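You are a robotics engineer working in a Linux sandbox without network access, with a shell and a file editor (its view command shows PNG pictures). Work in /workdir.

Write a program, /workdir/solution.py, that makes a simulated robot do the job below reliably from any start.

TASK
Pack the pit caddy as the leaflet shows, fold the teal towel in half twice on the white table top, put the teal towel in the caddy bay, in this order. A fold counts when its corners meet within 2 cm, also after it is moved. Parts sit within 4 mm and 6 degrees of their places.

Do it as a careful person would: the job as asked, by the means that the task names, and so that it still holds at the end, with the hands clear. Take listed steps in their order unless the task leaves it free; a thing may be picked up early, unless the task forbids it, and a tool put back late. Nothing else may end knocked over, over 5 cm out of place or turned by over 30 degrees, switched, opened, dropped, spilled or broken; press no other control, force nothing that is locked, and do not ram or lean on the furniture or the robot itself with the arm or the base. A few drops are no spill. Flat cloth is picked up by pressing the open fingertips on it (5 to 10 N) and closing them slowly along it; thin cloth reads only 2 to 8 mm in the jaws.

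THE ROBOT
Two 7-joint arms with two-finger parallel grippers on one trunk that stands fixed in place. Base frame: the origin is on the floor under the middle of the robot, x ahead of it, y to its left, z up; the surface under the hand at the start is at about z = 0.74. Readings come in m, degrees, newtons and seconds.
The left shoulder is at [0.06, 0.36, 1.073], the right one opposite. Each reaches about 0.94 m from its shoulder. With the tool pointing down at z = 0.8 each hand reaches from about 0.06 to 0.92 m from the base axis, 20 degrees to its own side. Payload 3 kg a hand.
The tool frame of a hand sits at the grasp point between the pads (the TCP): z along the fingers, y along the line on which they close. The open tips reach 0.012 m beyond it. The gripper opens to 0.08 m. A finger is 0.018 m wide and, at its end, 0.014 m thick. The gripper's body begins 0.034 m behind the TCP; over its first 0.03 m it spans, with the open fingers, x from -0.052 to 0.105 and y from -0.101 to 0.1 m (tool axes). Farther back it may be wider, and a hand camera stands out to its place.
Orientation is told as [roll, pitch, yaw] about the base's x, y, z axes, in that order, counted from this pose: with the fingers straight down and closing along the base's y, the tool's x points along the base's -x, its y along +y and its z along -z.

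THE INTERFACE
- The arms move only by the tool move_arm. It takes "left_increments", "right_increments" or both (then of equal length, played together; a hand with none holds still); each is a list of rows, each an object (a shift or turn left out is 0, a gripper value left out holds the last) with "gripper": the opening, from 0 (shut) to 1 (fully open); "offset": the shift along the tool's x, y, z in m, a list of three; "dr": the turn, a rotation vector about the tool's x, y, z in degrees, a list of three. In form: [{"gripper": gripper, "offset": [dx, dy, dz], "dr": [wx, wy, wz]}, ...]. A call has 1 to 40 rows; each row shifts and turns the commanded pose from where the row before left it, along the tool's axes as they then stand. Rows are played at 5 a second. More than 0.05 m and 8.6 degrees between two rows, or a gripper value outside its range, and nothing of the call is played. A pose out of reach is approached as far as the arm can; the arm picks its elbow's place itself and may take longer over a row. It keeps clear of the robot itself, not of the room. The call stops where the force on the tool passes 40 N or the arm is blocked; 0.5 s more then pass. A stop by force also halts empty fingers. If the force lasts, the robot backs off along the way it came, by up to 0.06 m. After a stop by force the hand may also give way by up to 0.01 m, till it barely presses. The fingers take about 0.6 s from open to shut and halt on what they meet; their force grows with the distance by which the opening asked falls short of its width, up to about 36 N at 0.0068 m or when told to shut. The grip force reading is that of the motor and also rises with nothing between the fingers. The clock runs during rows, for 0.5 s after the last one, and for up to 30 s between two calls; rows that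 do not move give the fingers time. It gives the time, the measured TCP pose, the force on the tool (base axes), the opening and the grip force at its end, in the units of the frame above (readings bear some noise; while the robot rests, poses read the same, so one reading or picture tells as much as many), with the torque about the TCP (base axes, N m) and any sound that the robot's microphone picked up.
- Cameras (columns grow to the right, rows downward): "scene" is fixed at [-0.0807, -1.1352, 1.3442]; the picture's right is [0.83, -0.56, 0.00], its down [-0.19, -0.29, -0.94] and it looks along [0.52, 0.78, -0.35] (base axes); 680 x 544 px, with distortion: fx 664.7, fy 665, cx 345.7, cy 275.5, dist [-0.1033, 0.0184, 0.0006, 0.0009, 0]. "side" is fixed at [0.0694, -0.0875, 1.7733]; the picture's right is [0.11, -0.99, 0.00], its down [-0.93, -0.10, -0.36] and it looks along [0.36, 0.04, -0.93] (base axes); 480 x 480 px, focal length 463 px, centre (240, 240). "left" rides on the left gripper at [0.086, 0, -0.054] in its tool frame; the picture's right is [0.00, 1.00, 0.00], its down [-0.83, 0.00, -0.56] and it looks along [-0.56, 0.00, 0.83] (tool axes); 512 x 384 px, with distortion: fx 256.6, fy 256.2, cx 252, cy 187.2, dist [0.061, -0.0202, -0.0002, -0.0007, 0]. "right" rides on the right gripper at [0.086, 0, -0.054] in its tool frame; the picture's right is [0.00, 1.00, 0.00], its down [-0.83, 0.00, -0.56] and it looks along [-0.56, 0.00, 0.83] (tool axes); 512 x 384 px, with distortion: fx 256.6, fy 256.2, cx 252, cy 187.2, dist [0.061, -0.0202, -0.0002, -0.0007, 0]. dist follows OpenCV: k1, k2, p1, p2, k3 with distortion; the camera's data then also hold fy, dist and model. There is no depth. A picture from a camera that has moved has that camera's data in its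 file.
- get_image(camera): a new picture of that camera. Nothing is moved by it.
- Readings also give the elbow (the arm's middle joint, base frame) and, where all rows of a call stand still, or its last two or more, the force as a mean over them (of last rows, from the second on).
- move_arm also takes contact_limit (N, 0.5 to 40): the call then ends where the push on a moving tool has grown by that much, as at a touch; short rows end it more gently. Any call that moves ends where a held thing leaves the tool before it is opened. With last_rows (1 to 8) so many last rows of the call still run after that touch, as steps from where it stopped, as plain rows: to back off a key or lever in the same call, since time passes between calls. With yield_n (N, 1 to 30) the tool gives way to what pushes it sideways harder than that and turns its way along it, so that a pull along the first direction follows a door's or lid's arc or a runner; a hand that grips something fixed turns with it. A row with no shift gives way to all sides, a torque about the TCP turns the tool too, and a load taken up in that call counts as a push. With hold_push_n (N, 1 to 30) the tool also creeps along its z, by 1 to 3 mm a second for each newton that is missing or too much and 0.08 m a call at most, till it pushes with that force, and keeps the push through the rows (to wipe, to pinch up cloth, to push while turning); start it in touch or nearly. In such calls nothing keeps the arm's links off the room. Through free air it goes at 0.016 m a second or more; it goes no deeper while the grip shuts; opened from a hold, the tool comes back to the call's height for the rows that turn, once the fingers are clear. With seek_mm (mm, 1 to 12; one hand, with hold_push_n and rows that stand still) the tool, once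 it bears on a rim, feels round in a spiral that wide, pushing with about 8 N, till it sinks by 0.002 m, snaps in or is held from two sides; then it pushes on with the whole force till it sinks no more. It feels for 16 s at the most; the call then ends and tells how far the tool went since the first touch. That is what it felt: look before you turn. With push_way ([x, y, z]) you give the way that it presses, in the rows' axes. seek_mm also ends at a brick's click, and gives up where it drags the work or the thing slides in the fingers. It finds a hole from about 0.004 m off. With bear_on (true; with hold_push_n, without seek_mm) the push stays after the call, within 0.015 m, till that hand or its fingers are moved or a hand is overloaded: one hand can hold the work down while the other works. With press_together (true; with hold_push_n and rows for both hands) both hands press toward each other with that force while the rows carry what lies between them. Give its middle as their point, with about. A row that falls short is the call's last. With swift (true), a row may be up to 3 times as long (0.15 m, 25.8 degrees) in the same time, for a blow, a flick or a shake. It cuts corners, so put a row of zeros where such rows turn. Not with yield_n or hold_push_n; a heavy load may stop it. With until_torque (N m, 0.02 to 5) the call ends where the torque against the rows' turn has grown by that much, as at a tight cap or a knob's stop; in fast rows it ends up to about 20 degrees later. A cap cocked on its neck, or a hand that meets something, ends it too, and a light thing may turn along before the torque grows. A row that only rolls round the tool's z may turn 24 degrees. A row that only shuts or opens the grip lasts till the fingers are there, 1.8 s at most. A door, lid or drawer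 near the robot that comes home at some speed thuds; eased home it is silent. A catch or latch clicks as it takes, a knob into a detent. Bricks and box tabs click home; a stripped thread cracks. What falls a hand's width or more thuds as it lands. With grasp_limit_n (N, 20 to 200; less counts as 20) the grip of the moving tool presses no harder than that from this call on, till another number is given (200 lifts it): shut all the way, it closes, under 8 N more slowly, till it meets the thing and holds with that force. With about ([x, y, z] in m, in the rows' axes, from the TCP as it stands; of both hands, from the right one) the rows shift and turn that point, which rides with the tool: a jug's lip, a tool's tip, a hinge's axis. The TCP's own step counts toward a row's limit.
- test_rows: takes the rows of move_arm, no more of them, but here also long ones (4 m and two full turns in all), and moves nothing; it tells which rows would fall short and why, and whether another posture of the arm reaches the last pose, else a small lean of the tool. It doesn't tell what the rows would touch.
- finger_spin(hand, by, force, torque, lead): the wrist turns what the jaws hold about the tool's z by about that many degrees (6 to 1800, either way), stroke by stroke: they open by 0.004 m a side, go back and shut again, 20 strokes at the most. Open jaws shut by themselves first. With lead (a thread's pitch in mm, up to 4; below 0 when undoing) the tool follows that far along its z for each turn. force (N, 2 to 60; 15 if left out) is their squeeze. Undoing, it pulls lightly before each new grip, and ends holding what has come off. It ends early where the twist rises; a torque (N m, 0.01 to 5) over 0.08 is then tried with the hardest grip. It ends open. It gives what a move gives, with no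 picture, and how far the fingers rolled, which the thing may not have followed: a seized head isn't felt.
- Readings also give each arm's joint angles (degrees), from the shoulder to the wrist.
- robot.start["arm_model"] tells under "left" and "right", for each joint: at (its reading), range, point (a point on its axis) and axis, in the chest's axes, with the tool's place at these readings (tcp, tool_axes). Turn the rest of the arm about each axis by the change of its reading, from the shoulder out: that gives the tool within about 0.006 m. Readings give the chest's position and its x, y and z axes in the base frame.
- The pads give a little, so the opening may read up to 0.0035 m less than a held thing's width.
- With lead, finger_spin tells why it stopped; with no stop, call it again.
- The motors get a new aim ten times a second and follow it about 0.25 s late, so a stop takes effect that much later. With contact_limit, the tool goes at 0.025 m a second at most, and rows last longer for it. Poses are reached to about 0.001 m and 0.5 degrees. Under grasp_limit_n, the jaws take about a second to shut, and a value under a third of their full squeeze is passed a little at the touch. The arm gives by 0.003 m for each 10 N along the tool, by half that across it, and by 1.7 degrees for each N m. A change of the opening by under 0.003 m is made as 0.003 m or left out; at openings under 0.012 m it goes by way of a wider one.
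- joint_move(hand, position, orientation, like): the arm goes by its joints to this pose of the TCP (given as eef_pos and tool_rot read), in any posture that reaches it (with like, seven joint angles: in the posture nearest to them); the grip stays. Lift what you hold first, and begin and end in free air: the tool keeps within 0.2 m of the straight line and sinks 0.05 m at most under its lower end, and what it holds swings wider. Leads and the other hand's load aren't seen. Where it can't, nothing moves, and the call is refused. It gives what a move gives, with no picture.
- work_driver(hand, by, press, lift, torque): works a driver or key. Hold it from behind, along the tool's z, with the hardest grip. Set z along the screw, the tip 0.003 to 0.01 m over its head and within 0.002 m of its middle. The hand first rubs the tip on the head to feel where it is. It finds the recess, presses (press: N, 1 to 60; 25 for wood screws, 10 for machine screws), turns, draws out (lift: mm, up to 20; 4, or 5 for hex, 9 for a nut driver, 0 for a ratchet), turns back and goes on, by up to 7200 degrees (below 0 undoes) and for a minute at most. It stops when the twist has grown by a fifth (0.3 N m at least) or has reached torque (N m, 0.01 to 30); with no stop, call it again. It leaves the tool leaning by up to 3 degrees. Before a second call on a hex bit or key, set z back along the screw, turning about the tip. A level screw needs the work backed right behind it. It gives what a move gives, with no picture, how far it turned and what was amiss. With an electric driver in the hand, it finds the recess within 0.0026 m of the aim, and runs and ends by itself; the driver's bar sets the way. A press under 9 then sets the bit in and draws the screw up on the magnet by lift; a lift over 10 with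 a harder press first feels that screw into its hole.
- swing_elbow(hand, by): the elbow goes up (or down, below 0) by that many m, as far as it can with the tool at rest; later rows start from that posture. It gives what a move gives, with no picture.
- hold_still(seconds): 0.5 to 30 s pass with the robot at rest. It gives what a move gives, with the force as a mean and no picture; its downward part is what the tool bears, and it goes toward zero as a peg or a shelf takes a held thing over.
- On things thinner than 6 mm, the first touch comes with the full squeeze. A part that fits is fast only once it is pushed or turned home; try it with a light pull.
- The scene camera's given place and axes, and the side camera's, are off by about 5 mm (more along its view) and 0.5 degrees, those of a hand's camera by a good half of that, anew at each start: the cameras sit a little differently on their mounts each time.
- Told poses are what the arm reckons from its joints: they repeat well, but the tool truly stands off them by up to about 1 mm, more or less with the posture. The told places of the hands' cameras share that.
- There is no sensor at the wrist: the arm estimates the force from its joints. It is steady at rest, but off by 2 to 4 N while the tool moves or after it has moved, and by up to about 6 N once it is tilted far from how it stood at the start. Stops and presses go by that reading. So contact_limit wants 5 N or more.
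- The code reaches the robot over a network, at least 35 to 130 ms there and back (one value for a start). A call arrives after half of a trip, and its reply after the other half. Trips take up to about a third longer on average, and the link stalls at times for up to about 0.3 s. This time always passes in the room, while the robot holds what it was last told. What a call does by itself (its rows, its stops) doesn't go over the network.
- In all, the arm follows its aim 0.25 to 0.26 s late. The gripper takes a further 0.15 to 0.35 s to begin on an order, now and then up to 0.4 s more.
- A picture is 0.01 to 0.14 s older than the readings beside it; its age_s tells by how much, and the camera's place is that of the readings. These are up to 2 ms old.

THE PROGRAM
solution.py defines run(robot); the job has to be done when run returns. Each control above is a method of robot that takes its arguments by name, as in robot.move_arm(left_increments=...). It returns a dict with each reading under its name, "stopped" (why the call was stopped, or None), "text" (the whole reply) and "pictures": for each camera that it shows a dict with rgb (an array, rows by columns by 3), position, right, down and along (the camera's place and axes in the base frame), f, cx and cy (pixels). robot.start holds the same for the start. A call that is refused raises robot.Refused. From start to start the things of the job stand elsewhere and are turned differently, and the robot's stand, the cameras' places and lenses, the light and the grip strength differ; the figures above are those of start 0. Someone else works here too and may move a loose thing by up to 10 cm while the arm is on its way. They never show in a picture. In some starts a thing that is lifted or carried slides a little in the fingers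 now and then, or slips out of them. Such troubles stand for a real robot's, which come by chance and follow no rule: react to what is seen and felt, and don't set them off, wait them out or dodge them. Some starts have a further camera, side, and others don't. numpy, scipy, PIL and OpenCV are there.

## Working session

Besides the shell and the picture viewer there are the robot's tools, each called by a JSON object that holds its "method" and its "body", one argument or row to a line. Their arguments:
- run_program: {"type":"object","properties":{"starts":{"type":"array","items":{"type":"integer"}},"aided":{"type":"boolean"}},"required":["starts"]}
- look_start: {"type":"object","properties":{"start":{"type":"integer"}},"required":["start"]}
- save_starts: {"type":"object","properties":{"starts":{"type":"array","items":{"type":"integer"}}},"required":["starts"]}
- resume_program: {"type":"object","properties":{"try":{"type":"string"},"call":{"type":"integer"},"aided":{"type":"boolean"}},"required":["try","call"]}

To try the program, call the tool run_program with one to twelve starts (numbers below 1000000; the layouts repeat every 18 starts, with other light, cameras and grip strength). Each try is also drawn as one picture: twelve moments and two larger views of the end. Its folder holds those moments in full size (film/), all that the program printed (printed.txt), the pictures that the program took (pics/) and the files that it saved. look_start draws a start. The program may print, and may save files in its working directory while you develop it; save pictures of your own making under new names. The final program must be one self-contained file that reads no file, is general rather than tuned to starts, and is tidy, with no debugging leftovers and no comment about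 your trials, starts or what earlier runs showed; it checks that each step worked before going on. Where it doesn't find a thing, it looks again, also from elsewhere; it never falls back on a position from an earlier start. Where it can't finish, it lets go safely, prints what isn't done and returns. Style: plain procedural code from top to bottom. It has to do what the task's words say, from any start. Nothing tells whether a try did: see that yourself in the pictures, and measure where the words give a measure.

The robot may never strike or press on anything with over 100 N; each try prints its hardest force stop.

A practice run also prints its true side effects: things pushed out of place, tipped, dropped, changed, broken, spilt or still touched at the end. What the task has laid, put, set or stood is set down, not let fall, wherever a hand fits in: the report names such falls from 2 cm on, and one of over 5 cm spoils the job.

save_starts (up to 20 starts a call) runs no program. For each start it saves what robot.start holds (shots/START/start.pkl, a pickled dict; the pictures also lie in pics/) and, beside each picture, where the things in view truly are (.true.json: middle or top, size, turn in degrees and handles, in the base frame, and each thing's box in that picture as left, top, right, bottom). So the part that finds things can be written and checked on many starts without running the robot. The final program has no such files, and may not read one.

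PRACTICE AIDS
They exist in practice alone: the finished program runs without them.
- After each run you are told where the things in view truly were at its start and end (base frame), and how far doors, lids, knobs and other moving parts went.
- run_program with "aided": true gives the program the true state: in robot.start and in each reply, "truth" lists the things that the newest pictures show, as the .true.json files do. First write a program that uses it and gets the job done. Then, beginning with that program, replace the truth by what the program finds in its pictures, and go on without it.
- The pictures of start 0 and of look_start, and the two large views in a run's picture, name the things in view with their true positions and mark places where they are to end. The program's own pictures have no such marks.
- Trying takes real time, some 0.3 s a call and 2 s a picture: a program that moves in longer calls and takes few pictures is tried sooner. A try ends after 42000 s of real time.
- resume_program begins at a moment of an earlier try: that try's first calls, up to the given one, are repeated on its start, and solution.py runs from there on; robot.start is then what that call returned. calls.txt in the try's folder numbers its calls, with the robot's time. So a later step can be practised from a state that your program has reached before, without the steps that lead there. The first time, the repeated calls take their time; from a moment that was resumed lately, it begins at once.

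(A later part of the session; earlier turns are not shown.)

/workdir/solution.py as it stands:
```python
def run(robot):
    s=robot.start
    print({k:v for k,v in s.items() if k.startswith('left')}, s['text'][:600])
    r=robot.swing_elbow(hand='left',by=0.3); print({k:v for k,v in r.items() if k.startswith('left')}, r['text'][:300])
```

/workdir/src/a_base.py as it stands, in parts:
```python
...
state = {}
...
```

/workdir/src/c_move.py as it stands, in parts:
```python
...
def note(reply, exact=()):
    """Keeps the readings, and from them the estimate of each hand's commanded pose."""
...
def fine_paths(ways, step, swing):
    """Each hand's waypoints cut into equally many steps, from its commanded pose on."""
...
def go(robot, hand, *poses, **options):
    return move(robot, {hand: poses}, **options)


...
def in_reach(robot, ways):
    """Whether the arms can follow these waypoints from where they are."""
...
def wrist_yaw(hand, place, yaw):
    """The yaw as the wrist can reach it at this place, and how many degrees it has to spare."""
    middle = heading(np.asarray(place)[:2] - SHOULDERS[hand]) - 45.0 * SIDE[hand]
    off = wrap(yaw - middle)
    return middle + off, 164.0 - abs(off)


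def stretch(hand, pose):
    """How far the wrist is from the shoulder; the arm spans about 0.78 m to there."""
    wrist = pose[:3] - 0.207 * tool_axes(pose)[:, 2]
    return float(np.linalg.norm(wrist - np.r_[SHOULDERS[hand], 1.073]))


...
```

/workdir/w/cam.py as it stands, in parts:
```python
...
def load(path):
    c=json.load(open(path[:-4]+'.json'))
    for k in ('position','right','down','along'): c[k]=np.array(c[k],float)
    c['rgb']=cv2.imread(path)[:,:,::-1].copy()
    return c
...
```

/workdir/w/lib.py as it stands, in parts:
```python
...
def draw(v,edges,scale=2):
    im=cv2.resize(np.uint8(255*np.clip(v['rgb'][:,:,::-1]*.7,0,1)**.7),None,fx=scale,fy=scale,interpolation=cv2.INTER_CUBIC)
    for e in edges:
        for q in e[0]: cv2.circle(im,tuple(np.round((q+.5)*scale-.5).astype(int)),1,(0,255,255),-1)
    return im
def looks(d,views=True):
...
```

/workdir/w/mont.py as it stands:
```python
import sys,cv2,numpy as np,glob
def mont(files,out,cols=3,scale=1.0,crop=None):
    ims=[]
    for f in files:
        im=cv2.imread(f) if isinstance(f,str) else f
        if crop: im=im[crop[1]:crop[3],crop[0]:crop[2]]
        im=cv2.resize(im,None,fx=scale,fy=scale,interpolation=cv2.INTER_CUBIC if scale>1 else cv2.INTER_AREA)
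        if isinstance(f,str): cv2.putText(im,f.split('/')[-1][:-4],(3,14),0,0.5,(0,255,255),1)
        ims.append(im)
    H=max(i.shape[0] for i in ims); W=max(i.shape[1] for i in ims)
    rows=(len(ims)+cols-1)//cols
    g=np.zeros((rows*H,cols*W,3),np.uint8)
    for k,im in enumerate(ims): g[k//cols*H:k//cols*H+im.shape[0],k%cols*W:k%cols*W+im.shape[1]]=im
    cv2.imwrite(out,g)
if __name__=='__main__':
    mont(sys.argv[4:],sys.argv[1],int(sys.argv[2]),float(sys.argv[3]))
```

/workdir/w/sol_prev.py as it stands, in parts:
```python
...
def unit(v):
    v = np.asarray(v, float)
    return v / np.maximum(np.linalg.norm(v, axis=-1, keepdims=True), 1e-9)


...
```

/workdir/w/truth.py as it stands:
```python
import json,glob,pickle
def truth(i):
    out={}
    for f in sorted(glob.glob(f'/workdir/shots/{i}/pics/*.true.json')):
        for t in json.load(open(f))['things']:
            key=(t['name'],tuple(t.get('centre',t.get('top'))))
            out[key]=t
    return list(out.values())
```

```bash
cd /workdir
cat > w/exp_arm.py <<'EOF'


def run(robot):
    import pickle
    state.update(aim={}, pose={}, width={}, mount={}, table=0.74)
    note(robot.start); rng=np.random.default_rng(1); out=[]
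    go(robot,'right',[0.44,-0.55,1.1,0,20,0])
    out.append((state['pose']['left'].copy(),state['reply']['left_joint angles'],state['reply']['left_elbow'],None))
    for k in range(26):
        p=np.array([rng.uniform(.35,.6),rng.uniform(-.05,.55),rng.uniform(1.0,1.06)])
        yaw,_=wrist_yaw('left',p,rng.uniform(-200,60)); pose=np.r_[p,0,rng.choice([0,38,38,50,-40]),yaw]
        if not .36<stretch('left',pose)<.75 or not in_reach(robot,{'left':[pose]}): continue
        path=fine_paths({'left':[pose]},.04,7.5)['left']
        for q in path[5::5]+[pose]:
            s=go(robot,'left',q); out.append((state['pose']['left'].copy(),state['reply']['left_joint angles'],state['reply']['left_elbow'],s))
    r=robot.test_rows(left_increments=[{'offset':[0,0,-.02]}]); print({k:v for k,v in r.items() if k!='truth'})
    pickle.dump((out,robot.start['arm_model']),open('arm.pkl','wb')); print(len(out),[o[3] for o in out if o[3]][:3])
EOF
cat src/a_base.py src/c_move.py w/exp_arm.py > solution.py
cat > w/t2.py <<'EOF'
exec(open('w/lib.py').read())
L={s['n']:s for s in looks('runs/005_start3')}; state['table']=.74
ims=[]
for n in (41,58,397,72):
    n=min(L,key=lambda k:abs(k-n)); ims.append(draw(L[n]['view'],[],1.3))
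cv2.imwrite('w/a.png',np.vstack([np.hstack(ims[:2]),np.hstack(ims[2:])]))
EOF
python3 w/t2.py
```

```text
(no output)
```

{"method": "run_program", "body": {
  "starts": [3]
}}

```text
start 3: the program ran to its end; ended at 102 s after 87 calls; force stops 0; side effects: none; picture: runs/007_start3/film.png
truly, at the start (base frame, m): white dish wheel middle [0.324, 0.259, 0.752], turned 71.0 degrees; white dish wheel middle [0.341, 0.036, 0.752], turned -105.0 degrees; white dish wheel middle [0.495, 0.265, 0.752], turned -89.0 degrees; white dish wheel middle [0.536, 0.076, 0.752], turned 88.0 degrees; red oil bottle middle [0.393, 0.187, 0.784], turned -41.0 degrees; yellow oil bottle middle [0.658, 0.223, 0.784], turned -70.0 degrees; green oil bottle middle [0.428, 0.277, 0.784], turned 68.0 degrees; purple oil bottle middle [0.583, 0.223, 0.784], turned -142.0 degrees; short race pack middle [0.647, 0.335, 0.788], turned -14.0 degrees; short race pack middle [0.46, 0.141, 0.788], turned -29.0 degrees; teal towel middle [0.721, 0.013, 0.76], its own corners [[0.698, 0.044, 0.741], [0.654, -0.048, 0.741], [0.838, -0.044, 0.741], [0.827, 0.133, 0.741]], 29% lying open; white table top top [0.6, 0.05, 0.74], turned -90.0 degrees; caddy bay top [0.408, 0.48, 0.744], turned -90.0 degrees; pit caddy middle [0.46, 0.48, 0.799], turned -90.0 degrees; leaflet middle [0.802, 0.409, 0.873], turned -86.0 degrees; yellow club t-shirt middle [0.475, -0.308, 0.776], its own corners (two of the hem, then the upper outer ends) [[0.396, -0.308, 0.742], [0.467, -0.297, 0.742], [0.522, -0.4, 0.741], [0.42, -0.225, 0.741]], the middle of its top edge [0.556, -0.32, 0.745], 19% lying open
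truly, at the end (base frame, m): white dish wheel middle [0.324, 0.259, 0.752], turned 71.0 degrees; white dish wheel middle [0.341, 0.036, 0.752], turned -105.0 degrees; white dish wheel middle [0.495, 0.265, 0.752], turned -89.0 degrees; white dish wheel middle [0.536, 0.076, 0.752], turned 88.0 degrees; red oil bottle middle [0.393, 0.187, 0.784], turned -41.0 degrees; yellow oil bottle middle [0.658, 0.223, 0.784], turned -70.0 degrees; green oil bottle middle [0.428, 0.277, 0.784], turned 68.0 degrees; purple oil bottle middle [0.583, 0.223, 0.784], turned -142.0 degrees; short race pack middle [0.647, 0.335, 0.788], turned -14.0 degrees; short race pack middle [0.46, 0.141, 0.788], turned -29.0 degrees; teal towel middle [0.721, 0.013, 0.76], its own corners [[0.698, 0.044, 0.741], [0.654, -0.048, 0.741], [0.838, -0.044, 0.741], [0.827, 0.133, 0.741]], 29% lying open; white table top top [0.6, 0.05, 0.74], turned -90.0 degrees; caddy bay top [0.408, 0.48, 0.744], turned -90.0 degrees; pit caddy middle [0.46, 0.48, 0.799], turned -90.0 degrees; leaflet middle [0.802, 0.409, 0.873], turned -86.0 degrees; folded yellow club t-shirt middle [0.455, -0.585, 0.771], turned -89.0 degrees
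{'stopped': None, 'text': 'every row is in reach', 'every row is in reach': '', 'pictures': {}}
66 []
```

View /workdir/w/a.png

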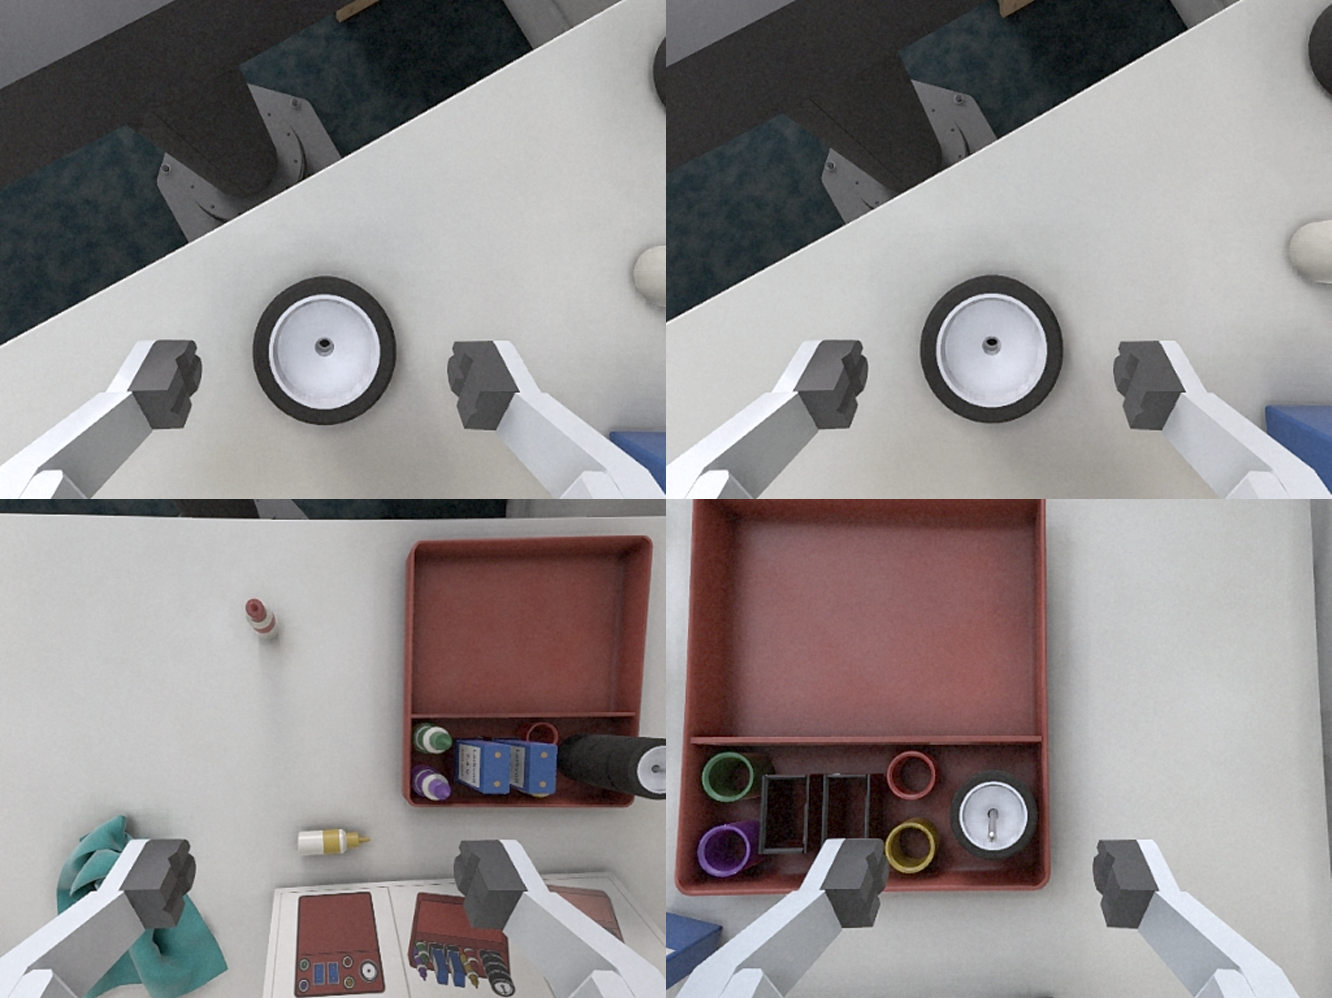

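```bash
cd /workdir && cat > w/armfit.py <<'EOF'
exec(open('w/lib.py').read())
out,model=pickle.load(open('runs/007_start3/arm.pkl','rb'))
m=model['left']; AX=unit(m['axis']); PT=np.array(m['point'])+[0,0,1.0728]; AT=np.array(m['at']); TCP=np.array(m['tcp'])+[0,0,1.0728]; TA=np.array(m['tool_axes']).T
def fk(q):
    R=np.eye(3); t=np.zeros(3); ax=[]; pt=[]
    for a,p,d in zip(AX,PT,q-AT):
        ax.append(R@a); pt.append(R@p+t)
        r=Rotation.from_rotvec(a*d,degrees=True).as_matrix(); t=t+R@(p-r@p); R=R@r
    return R@TCP+t,R@TA,np.array(ax),np.array(pt)
def swivel(pt):
    s,e,w=pt[0],pt[3],pt[4]; n=unit(w-s); up=unit(UP-n*(n@UP)); return np.degrees(np.arctan2((e-s)@np.cross(up,n),(e-s)@up))
if __name__=='__main__':
  for pose,q,e,s in out:
    p,R,ax,pt=fk(np.array(q))
    J=np.vstack([np.cross(ax,p-pt).T,ax.T]); n=np.linalg.svd(J)[2][-1]
    print(pose.round(2)[[0,1,2,4,5]],np.array(q).round(0),np.array(e).round(2),round(swivel(pt)),'%.3f'%np.linalg.norm(p-pose[:3]))
EOF
python3 w/armfit.py
```

```text
[0.44 0.51 1.03 0.   0.  ] [-23. -21.   2. 148.   1.  53. -21.] [0.03 0.34 1.4 ] -1 0.000
[ 0.46  0.51  1.02 21.3  25.9 ] [-26.  -4.   4. 129.   2.  76.   4.] [0.12 0.38 1.39] 0 0.001
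[ 0.48  0.52  1.01 38.   46.6 ] [-28.   9.   1. 115.  12.  92.  17.] [0.18 0.42 1.37] 0 0.000
[ 0.47  0.49  1.01 37.9   9.4 ] [-22.   8.   7. 116.  -5.  94.  -5.] [0.18 0.4  1.38] 1 0.001
[  0.46   0.47   1.02  38.2  -27.4 ] [-17.   0.  12. 125. -20.  88. -26.] [0.14 0.37 1.39] 0 0.000
[  0.46   0.45   1.02  38.1  -57.4 ] [-13.  -9.  14. 137. -30.  77. -44.] [0.09 0.35 1.4 ] -2 0.001
[  0.43   0.26   1.01  47.9  -88.9 ] [  2.  -9.  30. 140. -35.  80. -41.] [0.08 0.32 1.4 ] -5 0.000
[  0.43   0.22   1.01  50.   -94.8 ] [  5.  -7.  33. 139. -37.  81. -40.] [0.09 0.31 1.4 ] -4 0.001
[   0.4     0.11    1.04   38.1  -127.  ] [ 13. -18.  36. 142. -31.  64. -64.] [0.02 0.32 1.39] -11 0.001
[   0.4     0.11    1.04   38.1  -126.8 ] [ 13. -18.  36. 142. -31.  64. -64.] [0.02 0.32 1.39] -11 0.001
[  0.48   0.28   1.05  38.   -98.8 ] [  0. -14.  23. 139. -34.  68. -59.] [0.06 0.33 1.4 ] -6 0.001
[  0.56   0.46   1.04  37.9  -70.3 ] [-11.   3.  12. 120. -37.  75. -53.] [0.16 0.36 1.38] 1 0.001
[  0.6    0.53   1.04  37.8  -59.4 ] [-14.  13.   8. 108. -36.  80. -52.] [0.21 0.38 1.36] 2 0.000
[  0.53   0.34   1.05  38.2  -61.8 ] [ -4.   3.  17. 119. -28.  87. -39.] [0.16 0.34 1.39] 1 0.001
[  0.46   0.16   1.05  38.3  -64.3 ] [  8.   5.  28. 115. -19.  96. -24.] [0.15 0.31 1.38] 3 0.000
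[  0.42   0.05   1.06  38.1  -65.6 ] [ 14.  14.  36. 104. -17. 102. -12.] [0.18 0.28 1.36] 9 0.001
[  0.45   0.17   1.05  25.4  -31.1 ] [  1.  -3.  26. 122.  -1.  86.  -5.] [0.12 0.32 1.39] -2 0.000
[ 0.48  0.29  1.04 12.5   4.  ] [ -8. -13.  16. 135.   6.  70.   8.] [0.07 0.34 1.4 ] -4 0.000
[ 0.51  0.42  1.04  0.1  38.4 ] [-18. -15.  11. 140.   3.  54.  29.] [0.06 0.34 1.4 ] -3 0.000
[ 0.51  0.42  1.04  0.1  38.4 ] [-18. -15.  11. 140.   3.  54.  29.] [0.06 0.34 1.4 ] -3 0.000
[ 0.54  0.35  1.02 31.2  25.9 ] [-14.   9.  12. 112.  10.  88.  20.] [0.19 0.38 1.37] 2 0.001
[ 0.56  0.31  1.02 49.7  18.1 ] [-12.  27.  14.  92.  11. 109.  21.] [0.28 0.38 1.32] 6 0.001
[ 0.5   0.19  1.03 15.3  20.4 ] [ -3.  -4.  20. 127.  11.  69.  32.] [0.12 0.33 1.39] -1 0.001
[  0.44   0.07   1.04 -19.3   22.7 ] [ -2. -19.  43. 142.  -6.  44.  68.] [0.01 0.3  1.39] -14 0.001
[  0.4   -0.     1.05 -40.1   23.9 ] [-12. -24.  66. 139. -25.  45.  95.] [-0.02  0.27  1.38] -23 0.000
[  0.44   0.15   1.04 -14.7   -3.6 ] [ 16. -24.  16. 152.  -0.  38.  27.] [0.   0.35 1.39] -7 0.001
[  0.48   0.29   1.03  10.1  -31.  ] [ 13. -12.  -3. 137.  -4.  65. -18.] [0.08 0.36 1.4 ] 1 0.000
[  0.53   0.44   1.02  34.9  -58.1 ] [  8.   2.  -7. 125. -30.  76. -44.] [0.15 0.36 1.39] 0 0.000
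[  0.55   0.53   1.01  50.1  -74.6 ] [  6.   6. -10. 125. -52.  71. -51.] [0.18 0.36 1.38] -1 0.001
[   0.56    0.43    1.02   46.3  -112.2 ] [  9.  -7.  -6. 140. -64.  50. -63.] [0.11 0.36 1.4 ] 1 0.001
[   0.57    0.33    1.03   42.5  -148.9 ] [ 11. -11.  -7. 146. -72.  26. -82.] [0.08 0.37 1.4 ] 1 0.000
[   0.57    0.22    1.03   38.7  -186.1 ] [  22.   -8.  -13.  147.  -52.    4. -128.] [0.1  0.37 1.4 ] 2 0.001
[   0.57    0.2     1.04   38.1  -193.9 ] [  32.   -8.  -20.  148.  -36.    2. -148.] [0.1  0.37 1.4 ] 3 0.001
[   0.58    0.26    1.04   40.9  -157.5 ] [ 15. -10.  -3. 143. -65.  24. -90.] [0.09 0.36 1.4 ] 1 0.000
[   0.58    0.31    1.04   43.1  -121.9 ] [ 14.  -6.   1. 135. -56.  52. -70.] [0.11 0.35 1.4 ] 0 0.000
[  0.58   0.36   1.05  45.9  -85.9 ] [ 13.   5.   1. 120. -44.  78. -53.] [0.17 0.33 1.38] 0 0.000
[  0.58   0.41   1.05  48.3  -49.9 ] [ 10.  17.  -4. 101. -31.  99. -38.] [0.23 0.34 1.35] -1 0.000
[  0.58   0.45   1.05  49.8  -28.5 ] [  6.  26.  -8.  88. -21. 110. -30.] [0.27 0.35 1.32] -3 0.001
[ 0.46  0.42  1.02 41.4   3.3 ] [  3.   5. -11. 119.  -2.  98.  -4.] [0.17 0.37 1.38] -1 0.001
[ 0.41  0.41  1.01 38.   16.2 ] [  2.  -5. -12. 132.   3.  91.   5.] [0.11 0.38 1.4 ] 1 0.001
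[  0.45   0.32   1.02  28.2  -19.1 ] [ 12.  -6.  -2. 132.  -5.  82.  -8.] [0.11 0.35 1.4 ] 0 0.001
[  0.49   0.22   1.02  18.1  -54.3 ] [ 18.  -4.   4. 130. -10.  70. -28.] [0.11 0.34 1.39] 0 0.000
[  0.53   0.12   1.02   8.2  -89.5 ] [ 22.   1.   7. 124.  -8.  59. -56.] [0.14 0.32 1.39] 0 0.000
[   0.56    0.05    1.02   -0.1  -117.6 ] [ 22.   9.  10. 114.  -2.  57. -84.] [0.18 0.3  1.37] 2 0.000
[   0.54    0.05    1.02   19.3  -148.6 ] [ 25.   4.  11. 123. -26.  48. -96.] [0.15 0.3  1.38] 1 0.001
[   0.53    0.06    1.02   38.6  -180.  ] [ 23.  -3.  10. 137. -60.  22. -95.] [0.12 0.32 1.39] 0 0.001
[   0.52    0.06    1.02   50.2  -198.4 ] [  20.   -2.    8.  135. -114.    7.  -60.] [0.12 0.33 1.39] 0 0.001
[   0.5     0.04    1.03   45.4  -163.4 ] [ 27.  -4.  16. 136. -65.  41. -71.] [0.1  0.31 1.39] -1 0.001
[   0.47    0.03    1.03   41.6  -129.  ] [ 31.   6.  21. 121. -45.  72. -56.] [0.14 0.28 1.38] 2 0.000
[   0.46    0.01    1.04   37.8  -100.7 ] [ 33.  13.  20. 108. -31.  89. -38.] [0.17 0.26 1.36] 5 0.000
[  0.48   0.11   1.03  37.9  -63.5 ] [ 26.  13.  13. 106. -18.  96. -20.] [0.19 0.28 1.36] 3 0.001
[  0.5    0.21   1.03  38.   -26.3 ] [ 16.  12.   5. 107.  -4.  98.  -4.] [0.2  0.31 1.36] 1 0.001
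[ 0.52  0.3   1.03 38.1  10.7 ] [  7.  12.  -4. 108.   9.  97.  11.] [0.2  0.35 1.36] -1 0.001
[ 0.53  0.34  1.03 38.1  25.6 ] [  4.  12.  -8. 109.  14.  96.  18.] [0.21 0.36 1.37] -2 0.000
[  0.54   0.3    1.03  40.4  -10.9 ] [ 12.  17.  -5. 102.  -1. 102.  -4.] [0.23 0.33 1.35] -2 0.000
[  0.54   0.26   1.03  43.1  -47.7 ] [ 18.  16.   1. 104. -19. 100. -24.] [0.22 0.31 1.35] 0 0.000
[  0.54   0.23   1.03  45.5  -83.7 ] [ 23.  10.   7. 114. -36.  88. -42.] [0.18 0.3  1.37] 1 0.001
[   0.55    0.19    1.03   48.2  -120.2 ] [ 24.   1.  10. 128. -54.  67. -56.] [0.13 0.31 1.39] 0 0.001
[   0.55    0.16    1.03   50.   -149.  ] [ 23.  -5.   8. 138. -71.  45. -65.] [0.11 0.33 1.39] -1 0.000
[   0.57    0.13    1.03   15.3  -161.  ] [  23.    0.    3.  129.  -16.   41. -124.] [0.14 0.32 1.39] 0 0.001
[   0.59    0.11    1.02  -19.3  -173.6 ] [  19.   19.    4.   98.    8.   80. -153.] [0.23 0.3  1.34] 1 0.001
[   0.6     0.1     1.02  -39.7  -180.9 ] [  17.   39.    6.   70.   10.  109. -158.] [0.31 0.28 1.27] 4 0.001
[   0.58    0.19    1.01  -14.   -154.7 ] [  14.    9.    1.  114.   10.   68. -144.] [0.19 0.33 1.37] 0 0.000
[   0.56    0.28    1.01   11.8  -128.5 ] [  13.   -5.   -1.  136.  -15.   45. -106.] [0.11 0.35 1.4 ] 0 0.001
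[   0.54    0.37    1.01   38.2  -101.8 ] [  7.  -6.   3. 138. -48.  56. -62.] [0.11 0.35 1.4 ] 0 0.001
[   0.54    0.37    1.01   38.2  -102.  ] [  7.  -6.   3. 138. -47.  56. -62.] [0.11 0.35 1.39] 0 0.001
```

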